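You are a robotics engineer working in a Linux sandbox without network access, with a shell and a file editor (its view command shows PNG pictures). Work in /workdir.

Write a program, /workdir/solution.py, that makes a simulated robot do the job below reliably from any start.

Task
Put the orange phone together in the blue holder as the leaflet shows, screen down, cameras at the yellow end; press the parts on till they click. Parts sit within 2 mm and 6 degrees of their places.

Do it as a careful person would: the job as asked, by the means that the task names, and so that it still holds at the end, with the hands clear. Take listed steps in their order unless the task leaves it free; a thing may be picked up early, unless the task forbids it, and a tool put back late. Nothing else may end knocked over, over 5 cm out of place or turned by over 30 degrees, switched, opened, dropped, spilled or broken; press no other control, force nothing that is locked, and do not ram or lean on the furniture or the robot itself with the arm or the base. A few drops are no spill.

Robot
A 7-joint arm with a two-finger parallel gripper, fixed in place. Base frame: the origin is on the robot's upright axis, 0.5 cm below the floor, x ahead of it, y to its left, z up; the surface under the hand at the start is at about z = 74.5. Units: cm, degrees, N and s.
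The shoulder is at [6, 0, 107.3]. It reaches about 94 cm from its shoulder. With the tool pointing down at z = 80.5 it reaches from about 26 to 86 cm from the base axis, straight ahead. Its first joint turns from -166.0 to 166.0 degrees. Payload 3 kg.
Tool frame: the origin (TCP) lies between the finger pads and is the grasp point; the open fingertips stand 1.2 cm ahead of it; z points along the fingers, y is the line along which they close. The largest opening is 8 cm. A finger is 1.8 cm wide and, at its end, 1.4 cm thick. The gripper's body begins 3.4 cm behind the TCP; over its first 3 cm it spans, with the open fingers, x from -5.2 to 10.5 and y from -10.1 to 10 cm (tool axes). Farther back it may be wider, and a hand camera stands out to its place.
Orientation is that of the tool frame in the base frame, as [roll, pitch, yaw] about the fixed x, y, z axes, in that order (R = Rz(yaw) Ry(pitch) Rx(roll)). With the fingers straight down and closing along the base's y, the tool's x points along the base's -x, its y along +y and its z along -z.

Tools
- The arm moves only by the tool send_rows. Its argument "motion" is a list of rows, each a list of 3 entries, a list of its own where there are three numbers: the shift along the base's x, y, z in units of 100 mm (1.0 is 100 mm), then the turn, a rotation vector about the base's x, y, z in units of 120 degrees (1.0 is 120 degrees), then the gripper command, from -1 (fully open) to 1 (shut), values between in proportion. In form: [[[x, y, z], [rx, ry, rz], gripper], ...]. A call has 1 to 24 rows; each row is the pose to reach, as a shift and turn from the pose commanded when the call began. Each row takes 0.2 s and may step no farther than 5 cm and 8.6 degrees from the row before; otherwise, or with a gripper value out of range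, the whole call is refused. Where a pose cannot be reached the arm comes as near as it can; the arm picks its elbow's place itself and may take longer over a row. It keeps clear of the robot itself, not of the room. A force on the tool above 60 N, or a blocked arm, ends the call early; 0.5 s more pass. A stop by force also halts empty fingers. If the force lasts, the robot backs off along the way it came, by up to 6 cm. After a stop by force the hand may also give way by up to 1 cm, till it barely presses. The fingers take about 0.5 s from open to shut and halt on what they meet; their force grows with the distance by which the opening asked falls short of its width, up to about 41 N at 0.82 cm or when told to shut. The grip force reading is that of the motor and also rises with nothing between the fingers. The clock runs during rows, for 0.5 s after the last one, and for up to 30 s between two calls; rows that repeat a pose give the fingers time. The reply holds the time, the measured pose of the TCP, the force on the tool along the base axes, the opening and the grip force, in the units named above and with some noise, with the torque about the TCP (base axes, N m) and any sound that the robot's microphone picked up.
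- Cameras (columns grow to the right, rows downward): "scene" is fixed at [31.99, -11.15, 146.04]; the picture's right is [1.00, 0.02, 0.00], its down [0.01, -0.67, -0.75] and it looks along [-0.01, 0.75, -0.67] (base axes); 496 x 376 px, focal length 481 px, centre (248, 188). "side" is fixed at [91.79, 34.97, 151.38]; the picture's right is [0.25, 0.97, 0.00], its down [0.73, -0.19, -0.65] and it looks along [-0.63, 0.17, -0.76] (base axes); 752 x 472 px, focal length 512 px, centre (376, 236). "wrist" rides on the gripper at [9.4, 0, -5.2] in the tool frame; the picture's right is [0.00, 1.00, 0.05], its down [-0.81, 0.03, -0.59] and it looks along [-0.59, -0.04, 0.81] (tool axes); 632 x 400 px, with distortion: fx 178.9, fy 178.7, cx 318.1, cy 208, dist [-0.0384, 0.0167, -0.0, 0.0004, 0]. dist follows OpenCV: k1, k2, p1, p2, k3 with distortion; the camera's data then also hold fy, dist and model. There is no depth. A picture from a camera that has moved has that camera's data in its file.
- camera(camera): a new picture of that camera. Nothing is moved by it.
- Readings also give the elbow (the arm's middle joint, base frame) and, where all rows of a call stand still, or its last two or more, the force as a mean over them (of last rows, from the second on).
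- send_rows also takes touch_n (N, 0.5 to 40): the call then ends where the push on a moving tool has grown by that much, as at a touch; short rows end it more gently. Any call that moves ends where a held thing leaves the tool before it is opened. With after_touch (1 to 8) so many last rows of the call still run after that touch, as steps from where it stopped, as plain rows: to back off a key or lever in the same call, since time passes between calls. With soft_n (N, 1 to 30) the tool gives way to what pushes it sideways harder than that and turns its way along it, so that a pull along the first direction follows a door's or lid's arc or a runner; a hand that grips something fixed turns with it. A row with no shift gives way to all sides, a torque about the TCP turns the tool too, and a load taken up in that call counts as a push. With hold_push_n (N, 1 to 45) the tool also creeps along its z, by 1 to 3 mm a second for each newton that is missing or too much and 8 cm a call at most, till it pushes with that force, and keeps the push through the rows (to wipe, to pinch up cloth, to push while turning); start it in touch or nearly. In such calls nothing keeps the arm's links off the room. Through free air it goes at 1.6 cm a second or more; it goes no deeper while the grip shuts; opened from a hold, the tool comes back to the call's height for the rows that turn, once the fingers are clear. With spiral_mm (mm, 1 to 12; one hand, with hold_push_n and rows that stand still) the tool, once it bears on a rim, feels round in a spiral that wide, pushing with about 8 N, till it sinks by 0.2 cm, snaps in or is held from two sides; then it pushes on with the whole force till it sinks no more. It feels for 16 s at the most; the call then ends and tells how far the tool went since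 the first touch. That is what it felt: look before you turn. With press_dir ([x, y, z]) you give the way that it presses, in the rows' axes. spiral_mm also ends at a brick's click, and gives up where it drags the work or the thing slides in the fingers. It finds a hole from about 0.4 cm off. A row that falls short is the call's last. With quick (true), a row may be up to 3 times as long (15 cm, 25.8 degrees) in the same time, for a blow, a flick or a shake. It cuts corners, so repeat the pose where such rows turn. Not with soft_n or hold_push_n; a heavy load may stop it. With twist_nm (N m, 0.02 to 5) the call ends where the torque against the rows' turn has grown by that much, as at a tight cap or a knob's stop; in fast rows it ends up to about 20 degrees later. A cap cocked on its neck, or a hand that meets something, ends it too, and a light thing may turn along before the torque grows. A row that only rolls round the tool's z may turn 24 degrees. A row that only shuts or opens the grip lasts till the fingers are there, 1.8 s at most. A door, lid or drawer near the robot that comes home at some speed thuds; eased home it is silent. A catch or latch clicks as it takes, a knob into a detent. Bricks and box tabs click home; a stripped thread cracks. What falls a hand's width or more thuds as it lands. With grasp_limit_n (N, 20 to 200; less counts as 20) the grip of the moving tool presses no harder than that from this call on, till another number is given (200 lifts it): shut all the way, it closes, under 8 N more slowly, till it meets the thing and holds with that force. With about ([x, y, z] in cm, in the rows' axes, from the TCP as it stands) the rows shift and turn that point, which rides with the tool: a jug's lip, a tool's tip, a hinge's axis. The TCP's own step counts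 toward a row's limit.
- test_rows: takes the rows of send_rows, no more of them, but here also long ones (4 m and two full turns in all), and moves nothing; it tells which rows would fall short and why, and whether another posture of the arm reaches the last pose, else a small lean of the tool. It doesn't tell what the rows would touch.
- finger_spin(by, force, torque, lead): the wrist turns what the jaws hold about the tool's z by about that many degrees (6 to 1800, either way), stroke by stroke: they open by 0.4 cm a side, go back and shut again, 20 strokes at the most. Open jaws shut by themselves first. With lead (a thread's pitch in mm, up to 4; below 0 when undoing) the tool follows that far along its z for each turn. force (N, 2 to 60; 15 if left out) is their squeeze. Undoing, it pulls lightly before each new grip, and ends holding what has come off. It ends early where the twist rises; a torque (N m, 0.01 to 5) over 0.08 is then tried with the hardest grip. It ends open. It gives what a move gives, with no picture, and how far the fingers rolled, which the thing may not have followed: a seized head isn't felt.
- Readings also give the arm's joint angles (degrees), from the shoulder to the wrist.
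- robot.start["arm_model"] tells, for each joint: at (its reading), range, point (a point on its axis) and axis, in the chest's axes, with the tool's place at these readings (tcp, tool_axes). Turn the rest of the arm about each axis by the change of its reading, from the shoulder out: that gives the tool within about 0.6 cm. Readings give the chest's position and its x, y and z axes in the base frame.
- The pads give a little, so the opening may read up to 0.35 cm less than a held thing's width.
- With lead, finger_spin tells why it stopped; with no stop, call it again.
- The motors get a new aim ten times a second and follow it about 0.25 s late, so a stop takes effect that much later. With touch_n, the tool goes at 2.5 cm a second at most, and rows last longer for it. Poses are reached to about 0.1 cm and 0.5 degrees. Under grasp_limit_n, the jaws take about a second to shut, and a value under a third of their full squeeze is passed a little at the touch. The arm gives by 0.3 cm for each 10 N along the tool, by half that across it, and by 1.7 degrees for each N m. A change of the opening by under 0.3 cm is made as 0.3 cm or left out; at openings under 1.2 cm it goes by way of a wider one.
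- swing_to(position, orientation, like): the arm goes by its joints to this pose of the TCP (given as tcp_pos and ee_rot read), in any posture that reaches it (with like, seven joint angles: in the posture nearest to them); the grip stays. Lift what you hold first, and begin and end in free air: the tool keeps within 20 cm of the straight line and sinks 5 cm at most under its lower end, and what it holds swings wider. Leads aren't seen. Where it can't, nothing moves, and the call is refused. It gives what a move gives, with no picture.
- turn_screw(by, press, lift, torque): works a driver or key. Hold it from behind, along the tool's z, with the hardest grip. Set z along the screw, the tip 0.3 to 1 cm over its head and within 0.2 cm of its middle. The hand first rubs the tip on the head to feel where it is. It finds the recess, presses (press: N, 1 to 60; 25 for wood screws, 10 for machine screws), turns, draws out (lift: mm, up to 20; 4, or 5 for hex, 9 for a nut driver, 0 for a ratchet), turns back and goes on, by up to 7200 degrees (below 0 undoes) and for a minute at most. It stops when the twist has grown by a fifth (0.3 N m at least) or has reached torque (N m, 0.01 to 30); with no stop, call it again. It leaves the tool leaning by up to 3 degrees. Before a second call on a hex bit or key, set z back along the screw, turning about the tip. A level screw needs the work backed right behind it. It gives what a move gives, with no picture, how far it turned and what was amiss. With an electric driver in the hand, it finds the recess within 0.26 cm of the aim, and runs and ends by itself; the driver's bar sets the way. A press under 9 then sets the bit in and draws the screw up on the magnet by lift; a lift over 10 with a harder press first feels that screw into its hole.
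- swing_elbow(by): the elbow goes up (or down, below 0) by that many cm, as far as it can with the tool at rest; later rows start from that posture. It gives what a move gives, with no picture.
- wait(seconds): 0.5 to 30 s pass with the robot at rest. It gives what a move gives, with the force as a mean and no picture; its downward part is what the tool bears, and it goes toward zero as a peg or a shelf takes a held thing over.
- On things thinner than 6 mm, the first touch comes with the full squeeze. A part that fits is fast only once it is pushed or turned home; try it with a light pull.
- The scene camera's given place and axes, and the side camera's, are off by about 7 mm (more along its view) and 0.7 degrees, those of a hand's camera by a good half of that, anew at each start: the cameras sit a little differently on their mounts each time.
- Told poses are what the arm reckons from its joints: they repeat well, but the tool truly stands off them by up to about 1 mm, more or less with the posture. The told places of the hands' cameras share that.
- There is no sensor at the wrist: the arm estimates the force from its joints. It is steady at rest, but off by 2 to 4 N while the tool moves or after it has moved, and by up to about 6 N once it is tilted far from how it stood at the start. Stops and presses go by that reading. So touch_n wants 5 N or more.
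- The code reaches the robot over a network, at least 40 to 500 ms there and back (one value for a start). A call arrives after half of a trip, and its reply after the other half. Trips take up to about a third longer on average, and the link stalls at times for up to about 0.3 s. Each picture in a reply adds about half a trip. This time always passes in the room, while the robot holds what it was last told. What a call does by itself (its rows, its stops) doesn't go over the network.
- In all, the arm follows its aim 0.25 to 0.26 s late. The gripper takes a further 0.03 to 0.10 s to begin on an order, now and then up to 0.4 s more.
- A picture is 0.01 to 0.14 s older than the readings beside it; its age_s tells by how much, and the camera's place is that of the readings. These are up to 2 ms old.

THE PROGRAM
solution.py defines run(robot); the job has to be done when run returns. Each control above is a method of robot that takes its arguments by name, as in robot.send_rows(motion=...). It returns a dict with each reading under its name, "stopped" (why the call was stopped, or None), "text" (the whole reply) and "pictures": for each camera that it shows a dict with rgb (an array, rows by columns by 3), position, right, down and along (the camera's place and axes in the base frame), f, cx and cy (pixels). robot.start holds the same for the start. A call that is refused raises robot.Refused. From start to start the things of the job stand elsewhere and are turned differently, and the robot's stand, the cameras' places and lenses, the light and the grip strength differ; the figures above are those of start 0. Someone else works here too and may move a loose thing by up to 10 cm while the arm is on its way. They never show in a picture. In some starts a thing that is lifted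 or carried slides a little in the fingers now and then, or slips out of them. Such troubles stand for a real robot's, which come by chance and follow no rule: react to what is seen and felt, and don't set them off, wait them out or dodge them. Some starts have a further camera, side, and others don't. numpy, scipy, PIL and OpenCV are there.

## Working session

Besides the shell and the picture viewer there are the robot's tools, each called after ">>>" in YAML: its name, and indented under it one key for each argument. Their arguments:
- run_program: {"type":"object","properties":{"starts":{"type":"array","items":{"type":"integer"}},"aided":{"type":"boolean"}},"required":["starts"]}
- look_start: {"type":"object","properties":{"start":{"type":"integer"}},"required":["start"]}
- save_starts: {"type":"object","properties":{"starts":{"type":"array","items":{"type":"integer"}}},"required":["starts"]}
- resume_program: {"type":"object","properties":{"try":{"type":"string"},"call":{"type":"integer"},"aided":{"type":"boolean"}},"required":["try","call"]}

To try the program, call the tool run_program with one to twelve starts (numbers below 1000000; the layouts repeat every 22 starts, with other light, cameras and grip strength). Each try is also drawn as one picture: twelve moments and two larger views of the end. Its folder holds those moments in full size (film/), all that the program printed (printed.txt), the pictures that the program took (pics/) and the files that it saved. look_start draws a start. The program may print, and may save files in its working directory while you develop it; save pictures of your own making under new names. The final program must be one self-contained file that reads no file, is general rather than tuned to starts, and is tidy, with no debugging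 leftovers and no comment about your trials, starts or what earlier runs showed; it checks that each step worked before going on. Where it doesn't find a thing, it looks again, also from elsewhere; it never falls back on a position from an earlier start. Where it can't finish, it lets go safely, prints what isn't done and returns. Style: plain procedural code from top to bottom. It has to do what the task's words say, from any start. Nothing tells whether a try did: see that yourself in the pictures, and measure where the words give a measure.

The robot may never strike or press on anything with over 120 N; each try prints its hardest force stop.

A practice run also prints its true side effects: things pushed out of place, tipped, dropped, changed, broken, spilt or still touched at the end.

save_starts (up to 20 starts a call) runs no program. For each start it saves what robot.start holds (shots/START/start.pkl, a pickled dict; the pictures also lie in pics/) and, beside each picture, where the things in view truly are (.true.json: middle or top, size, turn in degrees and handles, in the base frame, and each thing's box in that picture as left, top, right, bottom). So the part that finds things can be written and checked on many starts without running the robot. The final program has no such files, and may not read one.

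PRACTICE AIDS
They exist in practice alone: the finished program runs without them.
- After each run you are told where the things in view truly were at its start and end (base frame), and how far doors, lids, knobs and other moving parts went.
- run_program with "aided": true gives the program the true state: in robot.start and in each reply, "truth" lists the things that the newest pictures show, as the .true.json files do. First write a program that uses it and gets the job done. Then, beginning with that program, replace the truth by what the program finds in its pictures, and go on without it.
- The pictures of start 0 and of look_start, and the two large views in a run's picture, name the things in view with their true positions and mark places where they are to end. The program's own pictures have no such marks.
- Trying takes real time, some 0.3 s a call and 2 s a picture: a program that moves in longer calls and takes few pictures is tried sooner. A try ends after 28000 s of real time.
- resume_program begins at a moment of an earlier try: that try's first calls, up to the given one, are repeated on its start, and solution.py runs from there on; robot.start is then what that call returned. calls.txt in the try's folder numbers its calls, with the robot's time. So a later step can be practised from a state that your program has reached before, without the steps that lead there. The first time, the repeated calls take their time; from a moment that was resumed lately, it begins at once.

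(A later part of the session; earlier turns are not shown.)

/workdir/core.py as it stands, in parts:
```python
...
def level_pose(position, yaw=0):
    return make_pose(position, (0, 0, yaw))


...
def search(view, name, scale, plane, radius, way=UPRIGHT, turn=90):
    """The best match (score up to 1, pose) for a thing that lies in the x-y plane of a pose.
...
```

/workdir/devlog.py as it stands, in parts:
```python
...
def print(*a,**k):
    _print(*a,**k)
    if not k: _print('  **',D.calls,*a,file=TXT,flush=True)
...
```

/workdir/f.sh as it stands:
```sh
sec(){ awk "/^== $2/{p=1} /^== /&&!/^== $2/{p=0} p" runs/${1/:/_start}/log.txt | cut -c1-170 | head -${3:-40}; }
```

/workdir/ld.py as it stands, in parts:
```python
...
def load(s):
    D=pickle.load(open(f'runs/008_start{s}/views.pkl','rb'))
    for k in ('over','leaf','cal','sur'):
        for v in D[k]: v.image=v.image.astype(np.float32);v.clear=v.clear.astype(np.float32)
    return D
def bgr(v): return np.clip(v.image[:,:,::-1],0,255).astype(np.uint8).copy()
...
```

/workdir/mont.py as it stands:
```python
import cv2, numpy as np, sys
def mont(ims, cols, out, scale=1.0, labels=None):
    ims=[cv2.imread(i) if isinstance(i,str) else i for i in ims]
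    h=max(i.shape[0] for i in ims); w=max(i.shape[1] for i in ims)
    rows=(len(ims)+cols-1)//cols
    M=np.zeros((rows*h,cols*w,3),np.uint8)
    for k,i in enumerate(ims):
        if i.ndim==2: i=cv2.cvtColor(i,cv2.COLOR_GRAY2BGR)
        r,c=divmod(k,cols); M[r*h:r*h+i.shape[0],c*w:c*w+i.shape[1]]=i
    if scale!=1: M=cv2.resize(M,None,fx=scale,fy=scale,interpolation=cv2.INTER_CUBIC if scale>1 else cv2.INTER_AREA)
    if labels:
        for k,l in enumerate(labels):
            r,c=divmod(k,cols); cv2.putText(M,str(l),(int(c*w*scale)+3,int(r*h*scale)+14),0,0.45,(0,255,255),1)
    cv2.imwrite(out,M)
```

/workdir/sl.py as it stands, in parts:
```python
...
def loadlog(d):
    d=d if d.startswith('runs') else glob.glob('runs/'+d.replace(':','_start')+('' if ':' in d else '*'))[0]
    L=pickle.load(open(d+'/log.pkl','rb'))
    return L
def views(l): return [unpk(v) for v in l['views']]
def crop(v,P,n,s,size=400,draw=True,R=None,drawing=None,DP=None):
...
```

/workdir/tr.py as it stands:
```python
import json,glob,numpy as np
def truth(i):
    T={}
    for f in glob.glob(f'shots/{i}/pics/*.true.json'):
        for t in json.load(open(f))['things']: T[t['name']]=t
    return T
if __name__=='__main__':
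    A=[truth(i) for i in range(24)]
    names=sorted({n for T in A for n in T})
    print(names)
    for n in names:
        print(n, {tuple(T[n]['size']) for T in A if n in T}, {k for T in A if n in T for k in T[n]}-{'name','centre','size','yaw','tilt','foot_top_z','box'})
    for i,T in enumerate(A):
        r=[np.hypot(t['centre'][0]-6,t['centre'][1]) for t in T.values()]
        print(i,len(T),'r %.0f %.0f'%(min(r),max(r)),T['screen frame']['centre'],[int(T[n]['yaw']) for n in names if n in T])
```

```bash
cd /workdir && . ./f.sh; sec 054:1037 "memory module" 70 | cut -c1-210
```

```text
== memory module call 322 t 560.3
  phone 43 0.3 0.7 -0.17 share 0.60
  loc 44  U0.18/0.39 D0.35/0.26 x0.68/0.60 y0.60/0.51 U~0.17/0.38 D~0.39/0.29 (48.97 58.43 76.10) -141.3 tilt 90   T[74.5, 40.0] -44/0 z[75.2, 75.5]
  loc 45  U0.13/0.34 D0.34/0.25 x0.58/0.52 y0.64/0.54 U~0.06/0.31 D~0.39/0.30 (45.80 57.05 76.03) -140.5 tilt 90   T[74.5, 40.0] -44/0 z[75.2, 75.5]
  loc 46  U0.09/0.34 D0.33/0.23 x0.65/0.60 y0.62/0.59 U~0.09/0.34 D~0.37/0.28 (47.04 57.23 75.66) 39.5 tilt 90   T[74.5, 40.0] -44/0 z[75.2, 75.5]
  sight 47 0.24 (38.5 70.0) 0.48 (38.6 69.7) 0.53 (47.7 66.3) 0.55 (47.6 66.2)
  loc 48  U0.09/0.21 D0.38/0.28 x0.23/0.14 y0.27/0.18 U~0.12/0.25 D~0.36/0.27 (45.30 65.32 74.49) 39.9 tilt 180   T[74.5, 40.0] -44/0 z[75.2, 75.5]
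  sight 49 0.24 (53.0 47.5) 0.31 (48.8 55.5) 0.53 (33.2 67.5) 0.52 (33.3 67.4)
  loc 50  U0.10/0.26 D0.45/0.36 x0.62/0.53 y0.55/0.46 U~0.06/0.21 D~0.44/0.34 (33.04 68.22 74.87) -148.7 tilt 90   T[74.5, 40.0] -44/0 z[75.2, 75.5]
  loc 51  U0.08/0.28 D0.51/0.42 x0.66/0.56 y0.65/0.55 U~-0.06/0.22 D~0.51/0.42 (34.80 68.91 74.92) -148.9 tilt 90   T[74.5, 40.0] -44/0 z[75.2, 75.5]
  loc 52  U0.07/0.23 D0.40/0.30 x0.74/0.64 y0.64/0.55 U~-0.01/0.19 D~0.44/0.35 (35.05 70.90 74.53) 121.6 tilt 90   T[74.5, 40.0] -44/0 z[75.2, 75.5]
  sight 53 0.24 (51.4 57.9) 0.38 (49.2 56.1) 0.60 (57.1 56.5) 0.42 (58.4 73.4)
  loc 54  U0.08/0.24 D0.49/0.40 x0.65/0.56 y0.70/0.61 U~0.09/0.24 D~0.46/0.37 (60.01 54.56 74.20) -46.3 tilt 90   T[74.5, 40.0] -44/0 z[75.2, 75.5]
  loc 55  U0.09/0.29 D0.52/0.43 x0.62/0.53 y0.63/0.54 U~0.01/0.26 D~0.56/0.47 (59.58 51.75 74.20) 44.6 tilt 90   T[74.5, 40.0] -44/0 z[75.2, 75.5]
  loc 56  U0.14/0.28 D0.58/0.49 x0.55/0.46 y0.58/0.48 U~0.13/0.29 D~0.60/0.50 (59.78 52.88 75.25) -47.8 tilt 174   T[74.5, 40.0] -44/0 z[75.2, 75.5]
  sight 57 0.28 (59.3 52.6) 0.37 (49.2 45.8) 0.57 (54.1 45.0) 0.57 (53.8 44.7)
  loc 58  U0.10/0.33 D0.68/0.59 x0.39/0.29 y0.36/0.26 U~-0.05/0.20 D~0.71/0.62 (55.16 45.28 75.15) -48.9 tilt 169   T[74.5, 40.0] -44/0 z[75.2, 75.5]
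  take 385 off 0.1 0.6 -0.3 open 1.36/1.31 lean 21 wrist 91
  letgo 386 0.8 0.8 31.8 [-0.4, 1.1, -0.4]
   gf [(0.0, 15.4), (0.0, 15.3), (0.4, 0.0), (0.4, 0.0)]
  ** 390 memory module: it is not in the fingers
  phone 59 0.1 -0.0 -0.06 share 0.60
  loc 60  U0.09/0.26 D0.53/0.43 x0.53/0.43 y0.59/0.50 U~-0.08/0.19 D~0.52/0.43 (39.02 42.91 76.68) 41.4 tilt 90   T[60.2, 37.6] -46/1 z[75.4, 75.8]
  loc 61  U0.14/0.29 D0.62/0.53 x0.58/0.49 y0.58/0.49 U~0.06/0.29 D~0.69/0.60 (41.04 43.48 75.76) -48.3 tilt 174   T[60.2, 37.6] -46/1 z[75.4, 75.8]
  loc 62  U0.00/0.27 D0.60/0.51 x0.53/0.44 y0.56/0.47 U~0.04/0.31 D~0.65/0.56 (41.05 43.47 75.78) -48.6 tilt 172   T[60.2, 37.6] -46/1 z[75.4, 75.8]
  sight 63 0.38 (49.6 34.1) 0.36 (35.1 44.4) 0.61 (39.2 44.8) 0.57 (38.8 44.5)
  loc 64  U0.03/0.26 D0.55/0.46 x0.38/0.28 y0.56/0.47 U~0.10/0.31 D~0.56/0.46 (39.23 43.23 75.98) 40.5 tilt 90   T[60.2, 37.6] -46/1 z[75.4, 75.8]
  loc 65  U0.24/0.29 D0.65/0.56 x0.30/0.21 y0.60/0.50 U~0.13/0.31 D~0.68/0.59 (41.01 43.44 75.84) -47.5 tilt 172   T[60.2, 37.6] -46/1 z[75.4, 75.8]
  loc 66  U0.20/0.25 D0.60/0.50 x0.48/0.38 y0.61/0.52 U~0.29/0.28 D~0.68/0.58 (41.05 43.52 75.73) -48.2 tilt 171   T[60.2, 37.6] -46/1 z[75.4, 75.8]
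  sight 67 0.31 (49.3 34.4) 0.48 (50.7 36.3) 0.58 (39.9 44.0) 0.52 (39.7 43.5)
  loc 68  U0.08/0.27 D0.55/0.46 x0.68/0.59 y0.60/0.51 U~-0.01/0.23 D~0.16/0.07 (39.08 43.20 76.42) 132.4 tilt 90   T[60.2, 37.6] -46/1 z[75.4, 75.8]
  loc 69  U0.12/0.29 D0.64/0.54 x0.27/0.18 y0.57/0.47 U~0.17/0.31 D~0.57/0.47 (40.91 43.23 76.23) -46.2 tilt 180   T[60.2, 37.6] -46/1 z[75.4, 75.8]
  loc 70  U0.20/0.26 D0.68/0.58 x0.53/0.44 y0.52/0.43 U~0.17/0.33 D~0.53/0.43 (40.99 43.21 76.18) -47.1 tilt 180   T[60.2, 37.6] -46/1 z[75.4, 75.8]
  sight 71 0.25 (39.3 45.5) 0.50 (40.5 45.2) 0.58 (40.4 43.3) 0.55 (38.4 45.6)
  loc 72  U0.16/0.35 D0.60/0.50 x0.38/0.28 y0.65/0.56 U~0.09/0.31 D~0.62/0.52 (40.19 45.43 75.11) 40.9 tilt 90   T[60.2, 37.6] -46/1 z[75.4, 75.8]
  loc 73  U0.10/0.28 D0.54/0.44 x0.30/0.20 y0.55/0.46 U~0.13/0.27 D~0.55/0.46 (41.20 43.68 74.42) 41.7 tilt 167   T[60.2, 37.6] -46/1 z[75.4, 75.8]
  loc 74  U-0.01/0.26 D0.54/0.45 x0.59/0.49 y0.61/0.52 U~0.05/0.26 D~0.63/0.54 (41.12 43.46 75.71) 42.4 tilt 174   T[60.2, 37.6] -46/1 z[75.4, 75.8]
  sight 75 0.31 (56.2 42.0) 0.55 (40.9 43.5) 0.66 (48.5 43.7) 0.66 (48.5 43.7)
  loc 76  U0.22/0.24 D0.40/0.31 x0.26/0.26 y0.61/0.59 U~0.13/0.28 D~0.44/0.35 (46.39 41.37 74.91) 133.5 tilt 90   T[60.2, 37.6] -46/1 z[75.4, 75.8]
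  loc 77  U0.22/0.21 D0.21/0.12 x0.52/0.57 y0.54/0.56 U~0.21/0.19 D~0.51/0.42 (47.47 42.36 74.94) 132.4 tilt 90   T[60.2, 37.6] -46/1 z[75.4, 75.8]
  loc 78  U0.22/0.29 D0.50/0.41 x0.48/0.50 y0.48/0.49 U~0.22/0.28 D~0.55/0.46 (46.69 41.11 75.87) 46.5 tilt 152   T[60.2, 37.6] -46/1 z[75.4, 75.8]
  sight 79 0.30 (47.5 34.0) 0.42 (55.7 21.7) 0.65 (48.0 41.5) 0.64 (48.0 41.4)
  loc 80  U0.28/0.30 D0.52/0.43 x0.58/0.57 y0.26/0.24 U~0.23/0.27 D~0.53/0.43 (48.01 42.84 75.00) -138.1 tilt 90   T[60.2, 37.6] -46/1 z[75.4, 75.8]
  loc 81  U0.23/0.28 D0.50/0.40 x0.55/0.52 y0.54/0.53 U~0.06/0.20 D~0.47/0.38 (48.92 43.64 75.03) -137.8 tilt 90   T[60.2, 37.6] -46/1 z[75.4, 75.8]
  loc 82  U0.07/0.24 D0.48/0.39 x0.55/0.56 y0.57/0.58 U~0.16/0.24 D~0.48/0.38 (48.48 43.74 74.93) -47.9 tilt 90   T[60.2, 37.6] -46/1 z[75.4, 75.8]
  sight 83 0.23 (46.9 51.0) 0.48 (46.7 51.0) 0.69 (46.1 52.5) 0.66 (46.0 52.5)
  loc 84  U0.06/0.23 D0.55/0.46 x0.61/0.52 y0.58/0.49 U~0.10/0.25 D~0.55/0.46 (45.78 49.60 75.18) 131.9 tilt 90   T[60.2, 37.6] -46/1 z[75.4, 75.8]
  loc 85  U0.08/0.27 D0.56/0.46 x0.66/0.56 y0.63/0.54 U~-0.03/0.25 D~0.46/0.36 (45.87 49.61 74.99) 130.8 tilt 90   T[60.2, 37.6] -46/1 z[75.4, 75.8]
  loc 86  U0.08/0.21 D0.53/0.43 x0.61/0.52 y0.64/0.54 U~0.04/0.19 D~0.55/0.45 (46.12 48.71 75.14) 44.5 tilt 90   T[60.2, 37.6] -46/1 z[75.4, 75.8]
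  sight 87 0.29 (55.8 41.7) 0.55 (50.7 36.3) 0.58 (49.6 43.0) 0.56 (49.7 43.0)
  loc 88  U0.12/0.30 D0.55/0.46 x0.59/0.50 y0.67/0.57 U~0.11/0.31 D~0.47/0.38 (39.45 43.12 76.05) 40.4 tilt 90   T[60.2, 37.6] -46/1 z[75.4, 75.8]
  loc 89  U0.08/0.30 D0.67/0.58 x0.62/0.52 y0.60/0.50 U~0.08/0.31 D~0.68/0.59 (41.01 43.47 75.82) -44.7 tilt 172   T[60.2, 37.6] -46/1 z[75.4, 75.8]
  loc 90  U0.04/0.29 D0.59/0.49 x0.55/0.46 y0.55/0.46 U~0.06/0.26 D~0.64/0.55 (41.07 43.47 75.75) -48.6 tilt 172   T[60.2, 37.6] -46/1 z[75.4, 75.8]
  sight 91 0.23 (25.4 62.1) 0.41 (27.3 66.1) 0.59 (25.3 66.6) 0.59 (24.9 66.3)
  loc 92  U0.13/0.22 D0.48/0.39 x0.36/0.34 y0.32/0.31 U~0.12/0.12 D~0.50/0.41 (49.38 43.28 75.96) 37.2 tilt 149   T[60.2, 37.6] -46/1 z[75.4, 75.8]
  sight 93 0.22 (54.0 47.9) 0.42 (50.2 56.9) 0.55 (60.7 63.9) 0.55 (60.6 63.8)
  loc 94  U0.12/0.27 D0.61/0.51 x0.61/0.51 y0.62/0.52 U~-0.03/0.21 D~0.60/0.51 (39.00 44.17 75.14) 41.6 tilt 90   T[60.2, 37.6] -46/1 z[75.4, 75.8]
  loc 95  U0.02/0.25 D0.56/0.46 x0.63/0.53 y0.29/0.19 U~0.01/0.23 D~0.63/0.54 (41.10 43.43 75.77) 41.7 tilt 173   T[60.2, 37.6] -46/1 z[75.4, 75.8]
  loc 96  U0.12/0.32 D0.63/0.53 x0.57/0.48 y0.50/0.41 U~0.05/0.31 D~0.66/0.56 (41.06 43.51 75.71) -50.6 tilt 172   T[60.2, 37.6] -46/1 z[75.4, 75.8]
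  sight 97 0.28 (26.9 66.1) 0.48 (27.0 66.0) 0.55 (29.5 75.8) 0.57 (29.5 75.7)
  loc 98  U0.15/0.27 D0.61/0.51 x0.56/0.49 y0.54/0.52 U~0.26/0.25 D~0.53/0.43 (50.48 36.57 74.62) -41.8 tilt 180   T[60.2, 37.6] -46/1 z[75.4, 75.8]
  loc 99  U0.39/0.35 D0.55/0.46 x0.56/0.47 y0.59/0.50 U~0.38/0.36 D~0.56/0.47 (49.93 35.32 74.96) 45.7 tilt 90   T[60.2, 37.6] -46/1 z[75.4, 75.8]
  loc 100  U0.12/0.27 D0.68/0.59 x0.52/0.52 y0.54/0.47 U~0.21/0.34 D~0.73/0.64 (47.86 34.40 75.99) -43.7 tilt 176   T[60.2, 37.6] -46/1 z[75.4, 75.8]
  sight 101 0.26 (49.1 56.2) 0.47 (49.2 56.2) 0.51 (53.0 60.4) 0.46 (57.9 73.9)
  loc 102  U-0.04/0.19 D0.48/0.39 x0.66/0.57 y0.61/0.51 U~0.17/0.30 D~0.45/0.36 (45.39 50.10 74.98) 131.6 tilt 90   T[60.2, 37.6] -46/1 z[75.4, 75.8]
  loc 103  U0.15/0.30 D0.52/0.43 x0.63/0.54 y0.66/0.57 U~0.01/0.25 D~0.53/0.44 (45.50 49.81 75.22) 42.8 tilt 90   T[60.2, 37.6] -46/1 z[75.4, 75.8]
  loc 104  U0.11/0.25 D0.52/0.43 x0.56/0.46 y0.51/0.42 U~0.01/0.24 D~0.57/0.48 (47.53 49.40 75.69) -49.9 tilt 165   T[60.2, 37.6] -46/1 z[75.4, 75.8]
  sight 105 0.35 (50.2 30.5) 0.42 (55.8 21.4) 0.56 (50.3 28.6) 0.58 (50.3 28.4)
  loc 106  U0.29/0.30 D0.55/0.46 x0.62/0.53 y0.63/0.54 U~0.07/0.24 D~0.65/0.56 (51.56 30.19 75.33) -44.6 tilt 166   T[60.2, 37.6] -46/1 z[75.4, 75.8]
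  loc 107  U0.31/0.33 D0.50/0.41 x0.60/0.50 y0.64/0.55 U~0.28/0.29 D~0.70/0.61 (52.11 29.55 75.33) -48.3 tilt 163   T[60.2, 37.6] -46/1 z[75.4, 75.8]
```

```bash
cd /workdir && head -4 runs/054_start1037/log.txt | cut -c1-1200; cat sl.py ld.py; python - <<'E'
import pickle
from types import SimpleNamespace
L=pickle.load(open('/workdir/runs/054_start1037/log.pkl','rb'))
for i,e in enumerate(L[:24]): print(i,e['tag'],e.get('spot'))
E
```

```text
  push 16  4/1:-10.0 7/1:-10.0 10/1:-10.0 1/0:-10.0
cal 0 holder 0.62 s=0.9296 (47.37 60.71 75.54) -51.5 [-0.08  0.3   0.23] [ 0.24  0.23 -0.38] f 155.9
survey {'back shell': '(20.09 84.23 74.76) 136.4', 'screen frame': '(30.55 70.27 74.97) -66.4', 'flex strip': '(62.07 44.23 74.95) -29.7', 'charging coil': '(21.75 74.65 74.88) -62.2', 'loudspeaker': '(62.31 36.37 74.88) -44.5', 'battery': '(29.69 79.51 74.82) -58.2', 'charge board': '(54.65 46.04 74.91) -36.3', 'main board': '(60.80 52.27 74.97) 119.5', 'lens cover': '(65.87 31.49 74.91) -50.6', 'large camera': '(66.42 40.14 74.87) 41.6', 'vibration motor': '(74.69 31.56 74.89) -0.0', 'small camera': '(70.20 27.36 74.90) 20.7', 'heat spreader': '(79.09 35.83 74.90) -60.6', 'earpiece': '(70.34 44.42 74.91) -41.3', 'fingerprint reader': '(70.45 35.92 74.88) 0.2'}
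leaflet (1.38 18.75 -0.85) 7.5
import sys,glob,re
from ld import *
def unpk(v):
    if v.image.ndim<3:
        v.image=cv2.imdecode(v.image,1).astype(np.float32);v.clear=np.unpackbits(v.clear).reshape(v.image.shape[:2]).astype(np.float32)
    v.unknown=np.ones_like(v.clear)
    return v
def loadlog(d):
    d=d if d.startswith('runs') else glob.glob('runs/'+d.replace(':','_start')+('' if ':' in d else '*'))[0]
    L=pickle.load(open(d+'/log.pkl','rb'))
    return L
def views(l): return [unpk(v) for v in l['views']]
def crop(v,P,n,s,size=400,draw=True,R=None,drawing=None,DP=None):
    r=R or max(radius_of(n)*1.15,1.8)
    c=project(v,apply(P,face_of(DRAWINGS[n])));d=(P[:3,3]-v.pose[:3,3])@v.pose[:3,2];h=r/d*v.focal[0]*1.15;k=size/2/h
    M=np.array([[k,0,size/2-k*c[0]],[0,k,size/2-k*c[1]]])
    im=cv2.warpAffine(np.uint8(255*(bgr(v)/255.)**.75),M,(size,size),flags=cv2.INTER_CUBIC)
    if draw:
        pts,nr,walls,_=edge_model(drawing or DRAWINGS[n]);Q=P if DP is None else DP
        f=((v.pose[:3,3]-apply(Q,pts*s))*(nr@Q[:3,:3].T)).sum(1)>0;pts=pts-np.outer(walls*f,(0,0,1))
        for p in project(v,apply(Q,pts*s))@M[:,:2].T+M[:,2]: cv2.circle(im,(int(p[0]*16),int(p[1]*16)),8,(255,0,255),-1,cv2.LINE_AA,4)
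    return im
if __name__=='__main__':
    ims=[];lab=[];items=[]
    for a in sys.argv[1:]:
        if re.match(r'0\d\d(:\d+)?$',a): L=loadlog(a);continue
        I=[int(x) for x in a.split(',')] if a[0].isdigit() else [i for i,l in enumerate(L) if re.search(a,l['tag'])]
        items+=[(i,L[i],k,v) for i in I for k,v in enumerate(views(L[i]))]
    n=len(items);cols=2 if n<=4 else 3 if n<=6 else 4 if n<=12 else 6 if n<=24 else 8
    for i,l,k,v in items:
        P=l['poses'][k] if 'poses' in l else l['pose'];ph=l['tag'][0]=='p'
        ims.append(crop(v,P,l['name'],l['scale'],1260//cols,R=3.5 if ph else None,drawing=phone_drawing(l['mounted']) if ph else None,DP=l['phone'] if ph else None));lab.append(f"{i} {l['tag']}")
    mont(ims,cols,'v/a.png',1,lab)
import pickle,numpy as np,cv2
from core import *
from mont import mont
from tr import truth
def load(s):
    D=pickle.load(open(f'runs/008_start{s}/views.pkl','rb'))
    for k in ('over','leaf','cal','sur'):
        for v in D[k]: v.image=v.image.astype(np.float32);v.clear=v.clear.astype(np.float32)
    return D
def bgr(v): return np.clip(v.image[:,:,::-1],0,255).astype(np.uint8).copy()
def ortho(v,P,w,h,res,z=0):
    a=(np.arange(int(w/res))+.5)*res-w/2;b=-((np.arange(int(h/res))+.5)*res-h/2)
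    G=np.stack(list(np.meshgrid(a,b))+[np.full((len(b),len(a)),z)],-1)
    return np.clip(sample(v.image,project(v,apply(P,G)),cv2.INTER_CUBIC)[:,:,::-1],0,255).astype(np.uint8).copy()
TN={'screen frame':'screen frame','charge board':'blue charge board','main board':'green main board','flex strip':'orange flex strip','earpiece':'black earpiece','memory module':'silver memory module','heat spreader':'copper heat spreader','small camera':'small gold camera','large camera':'large black camera','loudspeaker':'white loudspeaker','vibration motor':'round vibration motor','battery':'yellow-edged battery','charging coil':'charging coil','back shell':'orange back shell','fingerprint reader':'round fingerprint reader','lens cover':'lens cover'}
S8=(2,6,10,12,15,19,20,21)
0 c holder None
1 s screen frame [11.66070329 78.30125969 74.89855126]
2 s screen frame [19.13002727 68.90928443 74.89855126]
3 s screen frame [26.59935124 59.51730917 74.89855126]
4 s screen frame [34.06867522 50.12533391 74.89855126]
5 s screen frame [41.53799919 40.73335864 74.89855126]
6 s screen frame [49.00732317 31.34138338 74.89855126]
7 s screen frame [56.47664715 21.94940812 74.89855126]
8 s screen frame [65.86862241 29.41873209 74.89855126]
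9 s screen frame [58.39929843 38.81070736 74.89855126]
10 s screen frame [50.92997446 48.20268262 74.89855126]
11 s screen frame [43.46065048 57.59465788 74.89855126]
12 s screen frame [35.9913265  66.98663314 74.89855126]
13 s screen frame [28.52200253 76.37860841 74.89855126]
14 s screen frame [21.05267855 85.77058367 74.89855126]
15 s screen frame [30.44465382 93.23990765 74.89855126]
16 s screen frame [37.91397779 83.84793238 74.89855126]
17 s screen frame [45.38330177 74.45595712 74.89855126]
18 s screen frame [52.85262574 65.06398186 74.89855126]
19 s screen frame [60.32194972 55.6720066  74.89855126]
20 s screen frame [67.7912737  46.28003133 74.89855126]
21 s screen frame [75.26059767 36.88805607 74.89855126]
22 l screen frame None
23 h screen frame None
```

```bash
cd /workdir && cat > t42.py <<'E'
from sl import *
L=loadlog('054:1037')
ims=[]
for i in (9,19,20,21):
    l=L[i];v=views(l)[0];n='memory module'
    sc,P=search(v,n,l['scale'],level_pose(l['spot']),10)
    sh,Q=fit([v],DRAWINGS[n],l['scale'],P,(.3,.3,.1,1,1,6))
    s2,P2=search(v,n,l['scale'],level_pose((74.5,40,l['spot'][2])),1.5)
    sh2,Q2=fit([v],DRAWINGS[n],l['scale'],P2,(.3,.3,.1,1,1,6))
    print(i,round(sc,2),round(sh,2),Q[:3,3].round(1),'| true place',round(s2,2),round(sh2,2),Q2[:3,3].round(1))
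    if i>=20:
        im=bgr(v);im[v.clear==0]//=2;ims.append(im)
l=L[58]
for v in views(l): ims.append(cv2.resize(crop(v,l['pose'],l['name'],l['scale'],632,R=4),(632,632))[116:516])
mont(ims,2,'v/a.png',1,['']*4)
E
python t42.py
```

```text
9 0.27 0.42 [66.5 40.3 74.9] | true place 0.24 0.49 [73.6 39.6 74.9]
19 0.25 0.47 [60.8 50.4 74.9] | true place 0.3 0.58 [74.9 39.8 74.9]
20 0.33 0.46 [62.3 36.4 74.9] | true place 0.26 0.4 [74.9 40.  74.9]
21 0.26 0.41 [66.2 40.3 74.9] | true place 0.26 0.88 [74.6 40.3 74.9]
```

View /workdir/v/a.png

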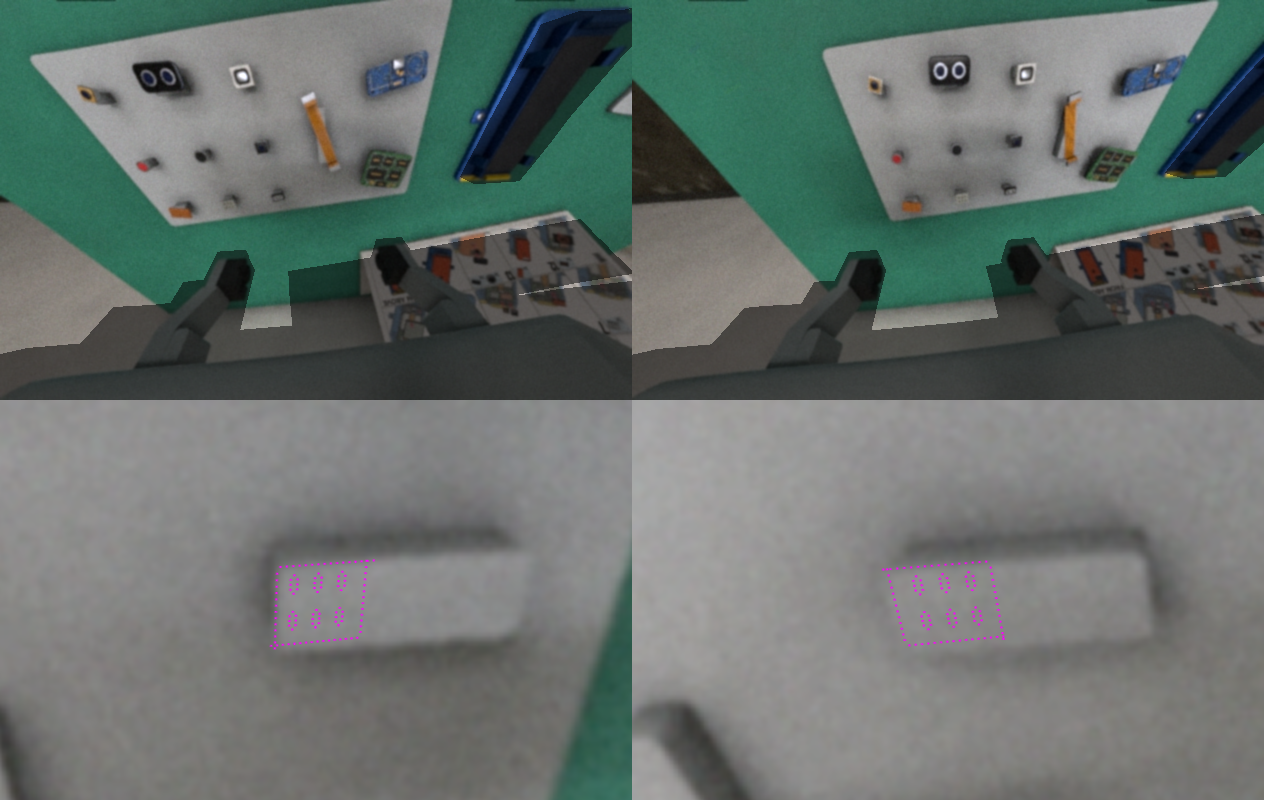

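```bash
cd /workdir && ls -d runs/*/ | wc -l; du -sh runs; grep -l "tilt \(9[0-9]\|8[0-9]\|1[0-9][0-9]\)" runs/*/log.txt | while read f; do echo -n "$f:$(grep -c 'loc.*tilt \(9[0-9]\|8[0-9]\|1[0-9][0-9]\) ' $f):$(grep -c 'loc.*tilt \(9[0-9]\|8[0-9]\|1[0-9][0-9]\) .*T\[' $f) "; done | sed 's/runs\///g; s/\/log.txt//g'; echo; grep -l "ways_to_lie\|explanations" t*.py
```

```text
125
8.2G	runs
029_start3:4:4 030_start30:27:27 035_start46:2:0 035_start58:4:0 051_start1010:1:1 054_start1037:123:123 
t14.py
```

```bash
cd /workdir && . ./f.sh; sec 054:1008 "heat spreader" 90 | grep -v "gf \|letgo\|phone" | cut -c1-190
```

```text
== heat spreader call 366 t 597.5
  loc 48  U1.08/0.93 x0.52/0.43 y0.50/0.41 (58.87 43.47 75.38) -51.4 tilt 0   T[58.9, 43.5] 129/0 z[75.3, 75.7]
  take 379 off 0.1 0.1 0.2 open 2.40/2.48 lean 0 wrist -1
  ** 384 heat spreader: it is not in the fingers
  loc 50  U0.95/0.80 x0.62/0.53 y0.49/0.40 (56.47 50.27 73.85) -46.1 tilt 0   T[56.4, 50.3] 134/0 z[73.8, 74.2]
  loc 51  U0.89/0.74 x0.56/0.47 y0.56/0.47 U~0.98/0.83 (56.45 50.25 73.85) -46.3 tilt 0   T[56.4, 50.3] 134/0 z[73.8, 74.2]
  take 408 off 0.4 -0.7 13.5 open 2.83/2.48 lean 0 wrist -1
  ** 412 heat spreader: the fingers met something beside it
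  loc 53  U0.88/0.73 x0.55/0.46 y0.64/0.55 U~0.99/0.84 (56.43 50.25 73.85) -46.0 tilt 0   T[56.4, 50.3] 134/0 z[73.8, 74.2]
  take 438 off 0.1 -0.9 14.0 open 3.24/2.88 lean 0 wrist -31
  ** 442 heat spreader: the fingers met something beside it
  loc 55  U0.88/0.73 x0.57/0.48 y0.56/0.47 U~0.94/0.79 (56.47 50.27 73.85) -46.1 tilt 0   T[56.4, 50.3] 134/0 z[73.8, 74.2]
  take 468 off 0.6 -0.8 14.8 open 2.40/2.04 lean 0 wrist -76
  ** 472 heat spreader: the fingers met something beside it
  loc 57  U0.87/0.72 x0.65/0.56 y0.62/0.53 U~1.02/0.87 (56.45 50.27 73.85) -46.1 tilt 0   T[56.4, 50.3] 134/0 z[73.8, 74.2]
  take 500 off -0.2 -0.4 14.2 open 2.42/2.04 lean 0 wrist -106
  ** 504 heat spreader: the fingers met something beside it
  loc 59  U0.86/0.71 x0.54/0.45 y0.43/0.34 U~1.01/0.86 (56.50 50.32 73.85) -45.7 tilt 0   T[56.4, 50.3] 134/0 z[73.8, 74.2]
  take 532 off -0.5 -0.2 14.3 open 2.38/2.04 lean 0 wrist 104
  ** 536 heat spreader: the fingers met something beside it
  loc 61  U0.87/0.72 x0.50/0.41 y0.57/0.48 U~0.93/0.78 (56.46 50.28 73.85) -46.1 tilt 0   T[56.4, 50.3] 134/0 z[73.8, 74.2]
  take 564 off 0.1 0.5 14.4 open 3.14/2.78 lean 0 wrist 44
  ** 568 heat spreader: the fingers met something beside it
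  loc 63  U0.87/0.72 x0.45/0.36 y0.57/0.48 U~0.91/0.76 (56.46 50.25 73.85) -46.4 tilt 0   T[56.4, 50.3] 134/0 z[73.8, 74.2]
  take 594 off -0.3 -0.3 14.4 open 3.24/2.88 lean 0 wrist 149
  ** 598 heat spreader: the fingers met something beside it
  loc 65  U0.87/0.72 x0.54/0.44 y0.52/0.43 U~1.00/0.85 (56.41 50.24 73.85) -45.9 tilt 0   T[56.4, 50.3] 134/0 z[73.8, 74.2]
  take 626 off -0.5 -0.2 14.2 open 2.40/2.04 lean 0 wrist -105
  ** 630 heat spreader: the fingers met something beside it
  loc 67  U0.87/0.72 x0.64/0.55 y0.55/0.46 U~0.99/0.84 (56.45 50.26 73.85) -45.8 tilt 0   T[56.4, 50.3] 134/0 z[73.8, 74.2]
  take 653 off 0.5 0.5 -0.1 open 2.64/2.77 lean 0 wrist 14
  loc 69  U0.84/0.69 x0.61/0.51 y0.33/0.23 U~1.01/0.86 (19.19 52.27 73.85) -31.4 tilt 0   T[19.1, 52.2] 148/0 z[73.8, 74.2]
  take 674 off -0.2 -0.4 0.4 open 2.40/2.48 lean 0 wrist -17
  hand 70  | 1.00 y-0.4 r-0.2 | 0.61 y-0.4 r1.2 (28.07 68.25 78.09) -32.9  T[28.0, 68.2] 147/0 z[78.1, 78.4]
  seat heat spreader: 0.99/0.84 0.4 0.1 0.6 -0.2 T 0.3 -0.9 0.0 0
  touch 691 0.9 lean 0
    ! 692 ['heard: snap'] (28.10 68.33 78.34) -122.7
  push 694  7/3:-0.3 14/2:-0.4 -0/1:0.6
```

```bash
cd /workdir && . ./f.sh; sec 054:1008 "fingerprint reader" 60 | grep -v "gf \|letgo\|phone" | cut -c1-170; cat > t43.py <<'E'
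from sl import *
L=loadlog(sys.argv[1]);ims=[]
for i in sys.argv[2].split(','):
    l=L[int(i)]
    for v in views(l): ims.append(crop(v,l['pose'],l['name'],l['scale'],500,R=float(sys.argv[3])))
mont(ims,2 if len(ims)<5 else 4,'v/a.png',1 if len(ims)<5 else .62,['']*len(ims))
E
python t43.py 054:1008 51 6
```

```text
== fingerprint reader call 1042 t 1614.4
  loc 102  U1.65/0.95 D0.46/0.37 x0.46/0.37 y0.46/0.37 (55.04 38.42 75.35) -4.4 tilt 0   T[55.0, 38.4] -48/0 z[75.4, 75.8]
  take 1055 off -0.7 0.2 0.2 open 1.32/1.45 lean 0 wrist 3
  ** 1061 fingerprint reader: it is not in the fingers
  loc 104  U1.56/0.93 D0.84/0.75 x0.56/0.47 y0.56/0.47 (33.52 57.14 73.85) 3.7 tilt 0   T[33.5, 57.1] -28/0 z[73.8, 74.3]
  loc 105  U1.61/0.96 D0.77/0.68 x0.48/0.39 y0.48/0.39 (33.52 57.13 73.85) -4.4 tilt 0   T[33.5, 57.1] -28/0 z[73.8, 74.3]
  take 1084 off -0.6 0.7 13.2 open 1.75/1.45 lean 0 wrist 81
  ** 1088 fingerprint reader: the fingers met something beside it
  loc 107  U1.53/0.96 D0.81/0.72 x0.49/0.37 y0.49/0.37 (33.51 57.11 73.85) -3.5 tilt 0   T[33.5, 57.1] -28/0 z[73.8, 74.3]
  take 1113 off 0.0 -0.0 13.8 open 1.80/1.45 lean 0 wrist 172
  ** 1117 fingerprint reader: the fingers met something beside it
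  loc 109  U1.55/0.94 D0.84/0.75 x0.53/0.36 y0.53/0.36 (33.52 57.12 73.85) -3.9 tilt 0   T[33.5, 57.1] -28/0 z[73.8, 74.3]
  take 1143 off -0.3 0.6 13.7 open 1.78/1.45 lean 0 wrist 142
  ** 1147 fingerprint reader: the fingers met something beside it
  loc 111  U1.54/0.96 D0.84/0.74 x0.46/0.37 y0.47/0.37 (33.51 57.11 73.85) 3.4 tilt 0   T[33.5, 57.1] -28/0 z[73.8, 74.3]
  take 1173 off 0.3 -0.2 13.7 open 1.85/1.45 lean 0 wrist 194
  ** 1177 fingerprint reader: the fingers met something beside it
  loc 113  U1.52/0.93 D0.77/0.68 x0.23/0.39 y0.23/0.39 (33.51 57.13 73.85) 6.0 tilt 0   T[33.5, 57.1] -28/0 z[73.8, 74.3]
  take 1198 off -0.4 -0.2 -0.1 open 1.32/1.45 lean 0 wrist 76
  loc 115  U1.51/0.92 D0.84/0.74 x0.29/0.20 y0.29/0.20 (19.36 52.69 73.85) -4.6 tilt 0   T[19.3, 52.7] -67/0 z[73.8, 74.3]
  take 1219 off -0.3 -0.0 0.1 open 1.32/1.45 lean 0 wrist -5
  hand 116  | 0.78 y1.0 r-0.4 | 0.70 y1.4 r0.3 (28.14 66.50 78.37) -32.8  T[28.2, 66.5] -81/4 z[78.4, 79.0]
  seat fingerprint reader: 1.58/0.93 -0.4 0.9 0.8 -0.3 T -0.3 -0.1 0.0 0
  touch 1240 0.9 lean 0
    ! 1245 ['heard: snap'] (28.27 66.43 79.07) -123.1
  push 1247  9/-0:0.7 17/1:0.5 25/-1:0.1 31/1:-0.0 40/-2:-1.0 42/1:-1.1 -1/1:-0.0Traceback (most recent call last):
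  File "/workdir/t43.py", line 5, in <module>
    for v in views(l): ims.append(crop(v,l['pose'],l['name'],l['scale'],500,R=float(sys.argv[3])))
             ~~~~~^^^
  File "/workdir/sl.py", line 12, in views
    def views(l): return [unpk(v) for v in l['views']]
                          ~~~~^^^
  File "/workdir/sl.py", line 5, in unpk
    v.image=cv2.imdecode(v.image,1).astype(np.float32);v.clear=np.unpackbits(v.clear).reshape(v.image.shape[:2]).astype(np.float32)
                                                               ~~~~~~~~~~~~~~~~~~~~~~~~~~~~~~^^^^^^^^^^^^^^^^^^^
ValueError: cannot reshape array of size 221040 into shape (374,591)
```

View /workdir/v/a.png

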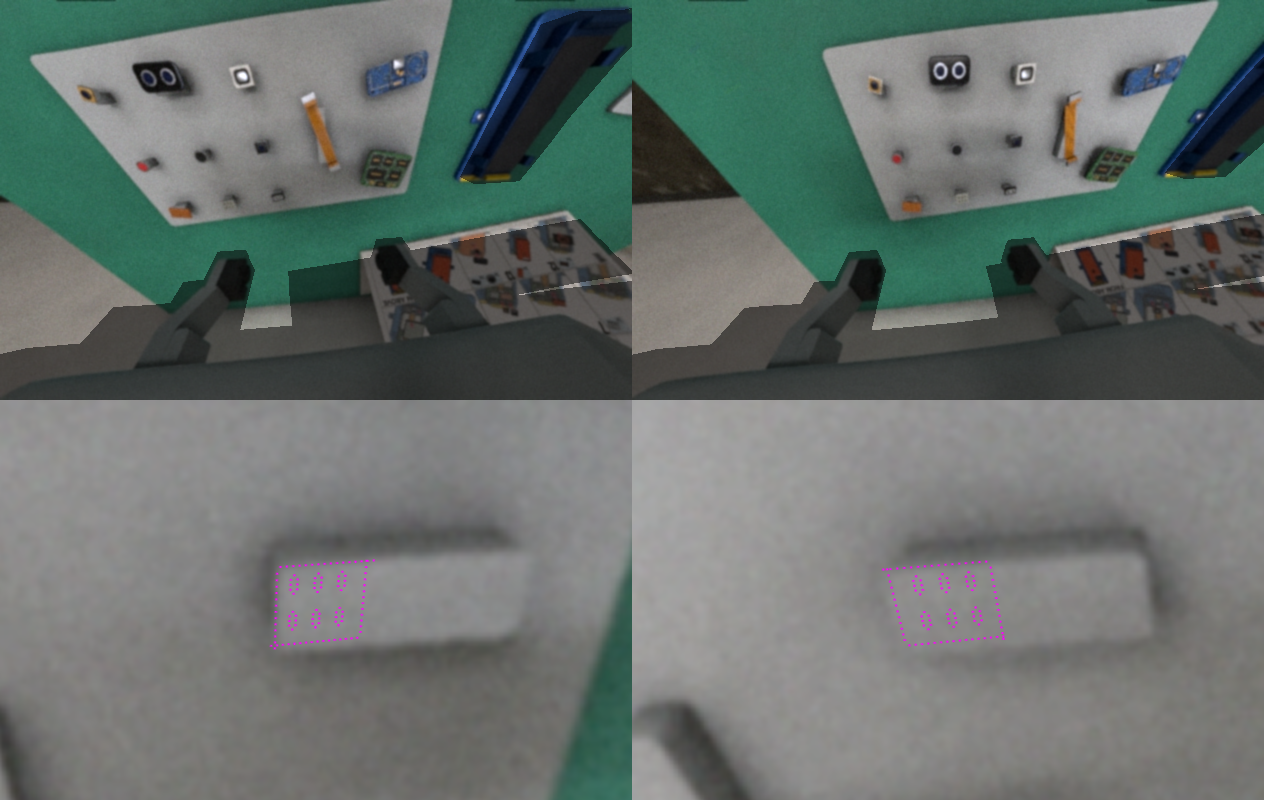

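```bash
cd /workdir && sed -i 's/np.unpackbits(v.clear).reshape/np.unpackbits(v.clear,count=v.image[...,0].size).reshape/' sl.py && python t43.py 054:1008 51,105 6
```

```text
(no output)
```

View /workdir/v/a.png

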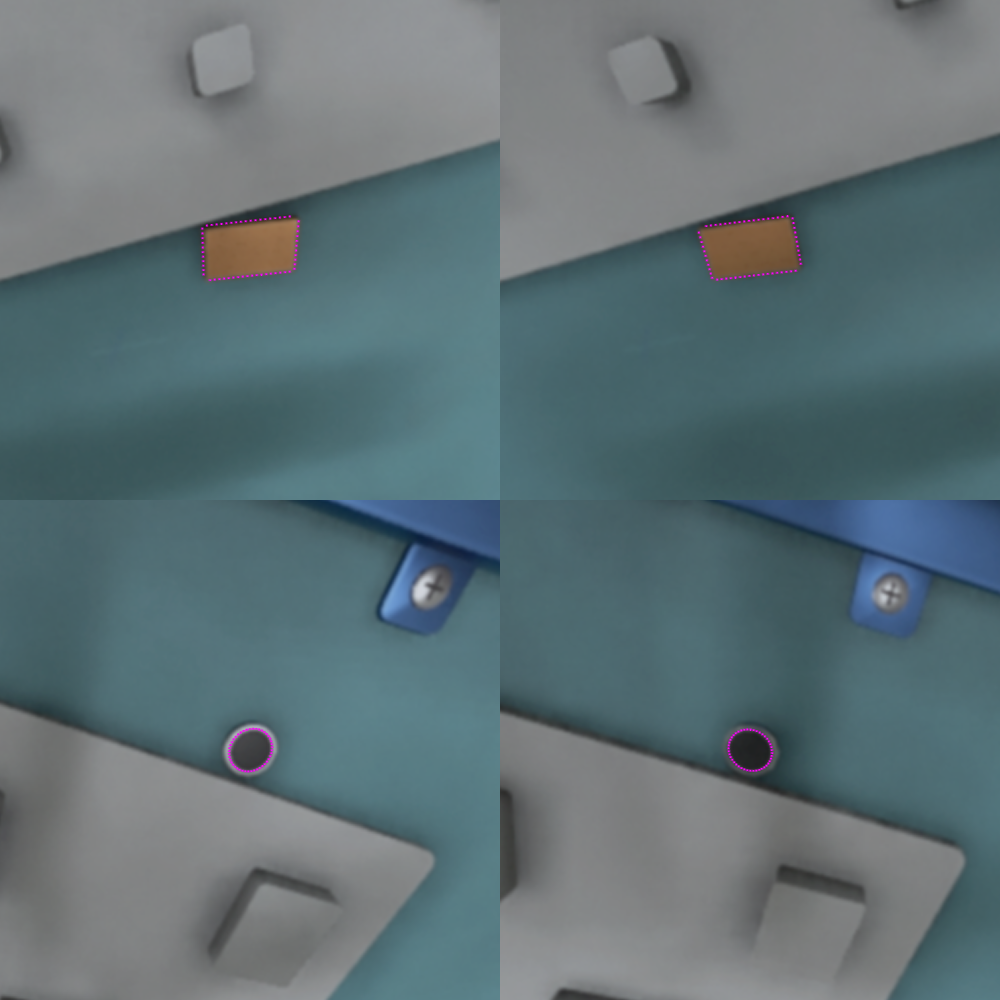

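```bash
cd /workdir && cat t14.py | head -30; grep "loc.*tilt \(9[0-9]\|8[0-9]\|1[0-9][0-9]\) " runs/029_start3/log.txt runs/035_start46/log.txt runs/035_start58/log.txt runs/051_start1010/log.txt | cut -c1-200; grep -c "loc.*T\[.*/\(9[0-9]\|8[0-9]\|1[0-9][0-9]\) z" runs/*/log.txt | grep -v ":0"
```

```text
# offline: run new inspect on logged close looks, compare with the truth
from sl import *
import core,time
from multiprocessing import Pool
cv2.setNumThreads(1)
def tr(l): return next((t for n,t in l['truth'].items() if all(w in n for w in l['name'].split())),None)
def one(a):
    r,i,l,st=a;t=tr(l);n=l['name'];t0=time.time()
    job=SimpleNamespace(**pickle.loads(st));core.look_closely=lambda *a:views(l);ex=[]
    old=core.explanations
    def e(job,v,n,ways,c,tl):
        q=old(job,v,n,ways,c,tl);ex.extend('%s%s%.2f/%.2f'%('UDxy'[WAYS_UP.index(w)],'~'*tl,m,c) for w,(m,c,_) in zip(ways,q));return q
    core.explanations=e
    cf,P=core.inspect(job,n,level_pose(l['args'][1]));core.explanations=old
    d=relative(l['pose'],P)
    return '%s %d %s T%s c%.2f d%.2f t%.0f %s %.0fs'%(r,i,n[:9],t and t['tilt'],cf,np.linalg.norm(d[:3,3]),np.degrees(np.arccos(np.clip(P[2,2],-1,1))),' '.join(ex),time.time()-t0)
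if __name__=='__main__':
    A=[]
    for a in sys.argv[1:]:
        if re.match(r'0\d\d(:\d+)?$',a): r=a;L=loadlog(a);S=pickle.load(open('runs/'+a.replace(':','_start')+'/states.pkl','rb'));continue
        A+=[(r,i,L[i],S[L[i]['name']][1]) for i in ([int(x) for x in a.split(',')] if a[0].isdigit() else [i for i,l in enumerate(L) if re.search(a,l['tag'])])]
    print('\n'.join(Pool(2).map(one,A)))
runs/029_start3/log.txt:  loc 1  U-0.20/0.13 D0.33/0.23 x0.64/0.53 y0.61/0.52 U~-0.09/0.14 D~-0.02/-0.06 (45.86 54.99 74.35) 39.0 tilt 90 miss 20.4 3.6 -17.5 -89.5  T[50.9, 47.1] 131/180 z[74.1, 74.6]
runs/029_start3/log.txt:  loc 2  U0.25/0.28 D0.22/0.13 x0.42/0.27 y0.31/0.23 U~0.22/0.29 D~0.19/0.15 (46.01 55.10 75.43) -141.5 tilt 90 miss 20.4 5.5 -6.7 90.0  T[50.9, 47.1] 131/180 z[74.1, 74.6]
runs/029_start3/log.txt:  loc 4  U0.46/0.28 D0.93/0.83 x0.71/0.62 y0.58/0.40 (50.85 47.04 74.57) -48.6 tilt 180   T[50.9, 47.1] 131/180 z[74.1, 74.6]
runs/029_start3/log.txt:  loc 6  U0.14/0.15 D0.03/-0.07 x1.06/0.79 y0.88/0.71 (39.29 48.88 74.12) 57.3 tilt 90   T[39.5, 48.8] -124/90 z[73.4, 74.8]
runs/035_start46/log.txt:  loc 35  U0.64/0.72 D0.68/0.58 y0.47/0.41 U~0.46/0.58 D~0.67/0.58 (57.51 44.24 76.09) 79.4 tilt 180  
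runs/035_start46/log.txt:  loc 86  U0.00/0.05 D0.07/-0.02 x0.24/0.15 y0.24/0.15 U~-0.00/0.05 D~-0.21/-0.30 (54.18 27.17 75.03) 100.1 tilt 90  
runs/035_start58/log.txt:  loc 51  U0.27/0.34 D0.42/0.33 x0.51/0.32 y0.51/0.32 U~0.44/0.40 D~0.48/0.39 (53.26 46.57 75.58) -114.0 tilt 90  
runs/035_start58/log.txt:  loc 53  U0.25/0.29 D0.19/0.09 x0.56/0.47 y0.56/0.47 U~0.33/0.39 D~0.57/0.47 (57.42 59.98 74.71) -27.0 tilt 165  
runs/035_start58/log.txt:  loc 54  U0.19/0.24 D0.18/0.09 x0.58/0.48 y0.58/0.48 U~0.33/0.41 D~0.26/0.17 (57.20 59.45 74.10) 157.2 tilt 90  
runs/035_start58/log.txt:  loc 56  U0.01/0.25 D0.22/0.12 x0.10/0.13 y0.10/0.13 U~0.06/0.27 D~0.40/0.30 (56.46 40.80 76.15) 32.4 tilt 166  
runs/051_start1010/log.txt:  loc 35  U0.64/0.74 D0.69/0.60 y0.40/0.31 U~0.59/0.52 D~0.61/0.52 (38.28 47.78 75.56) -27.1 tilt 180   T[38.1, 47.5] -27/0 z[75.5, 76.2]
runs/021_start3/log.txt:67
runs/029_start3/log.txt:4
runs/054_start1037/log.txt:66
```

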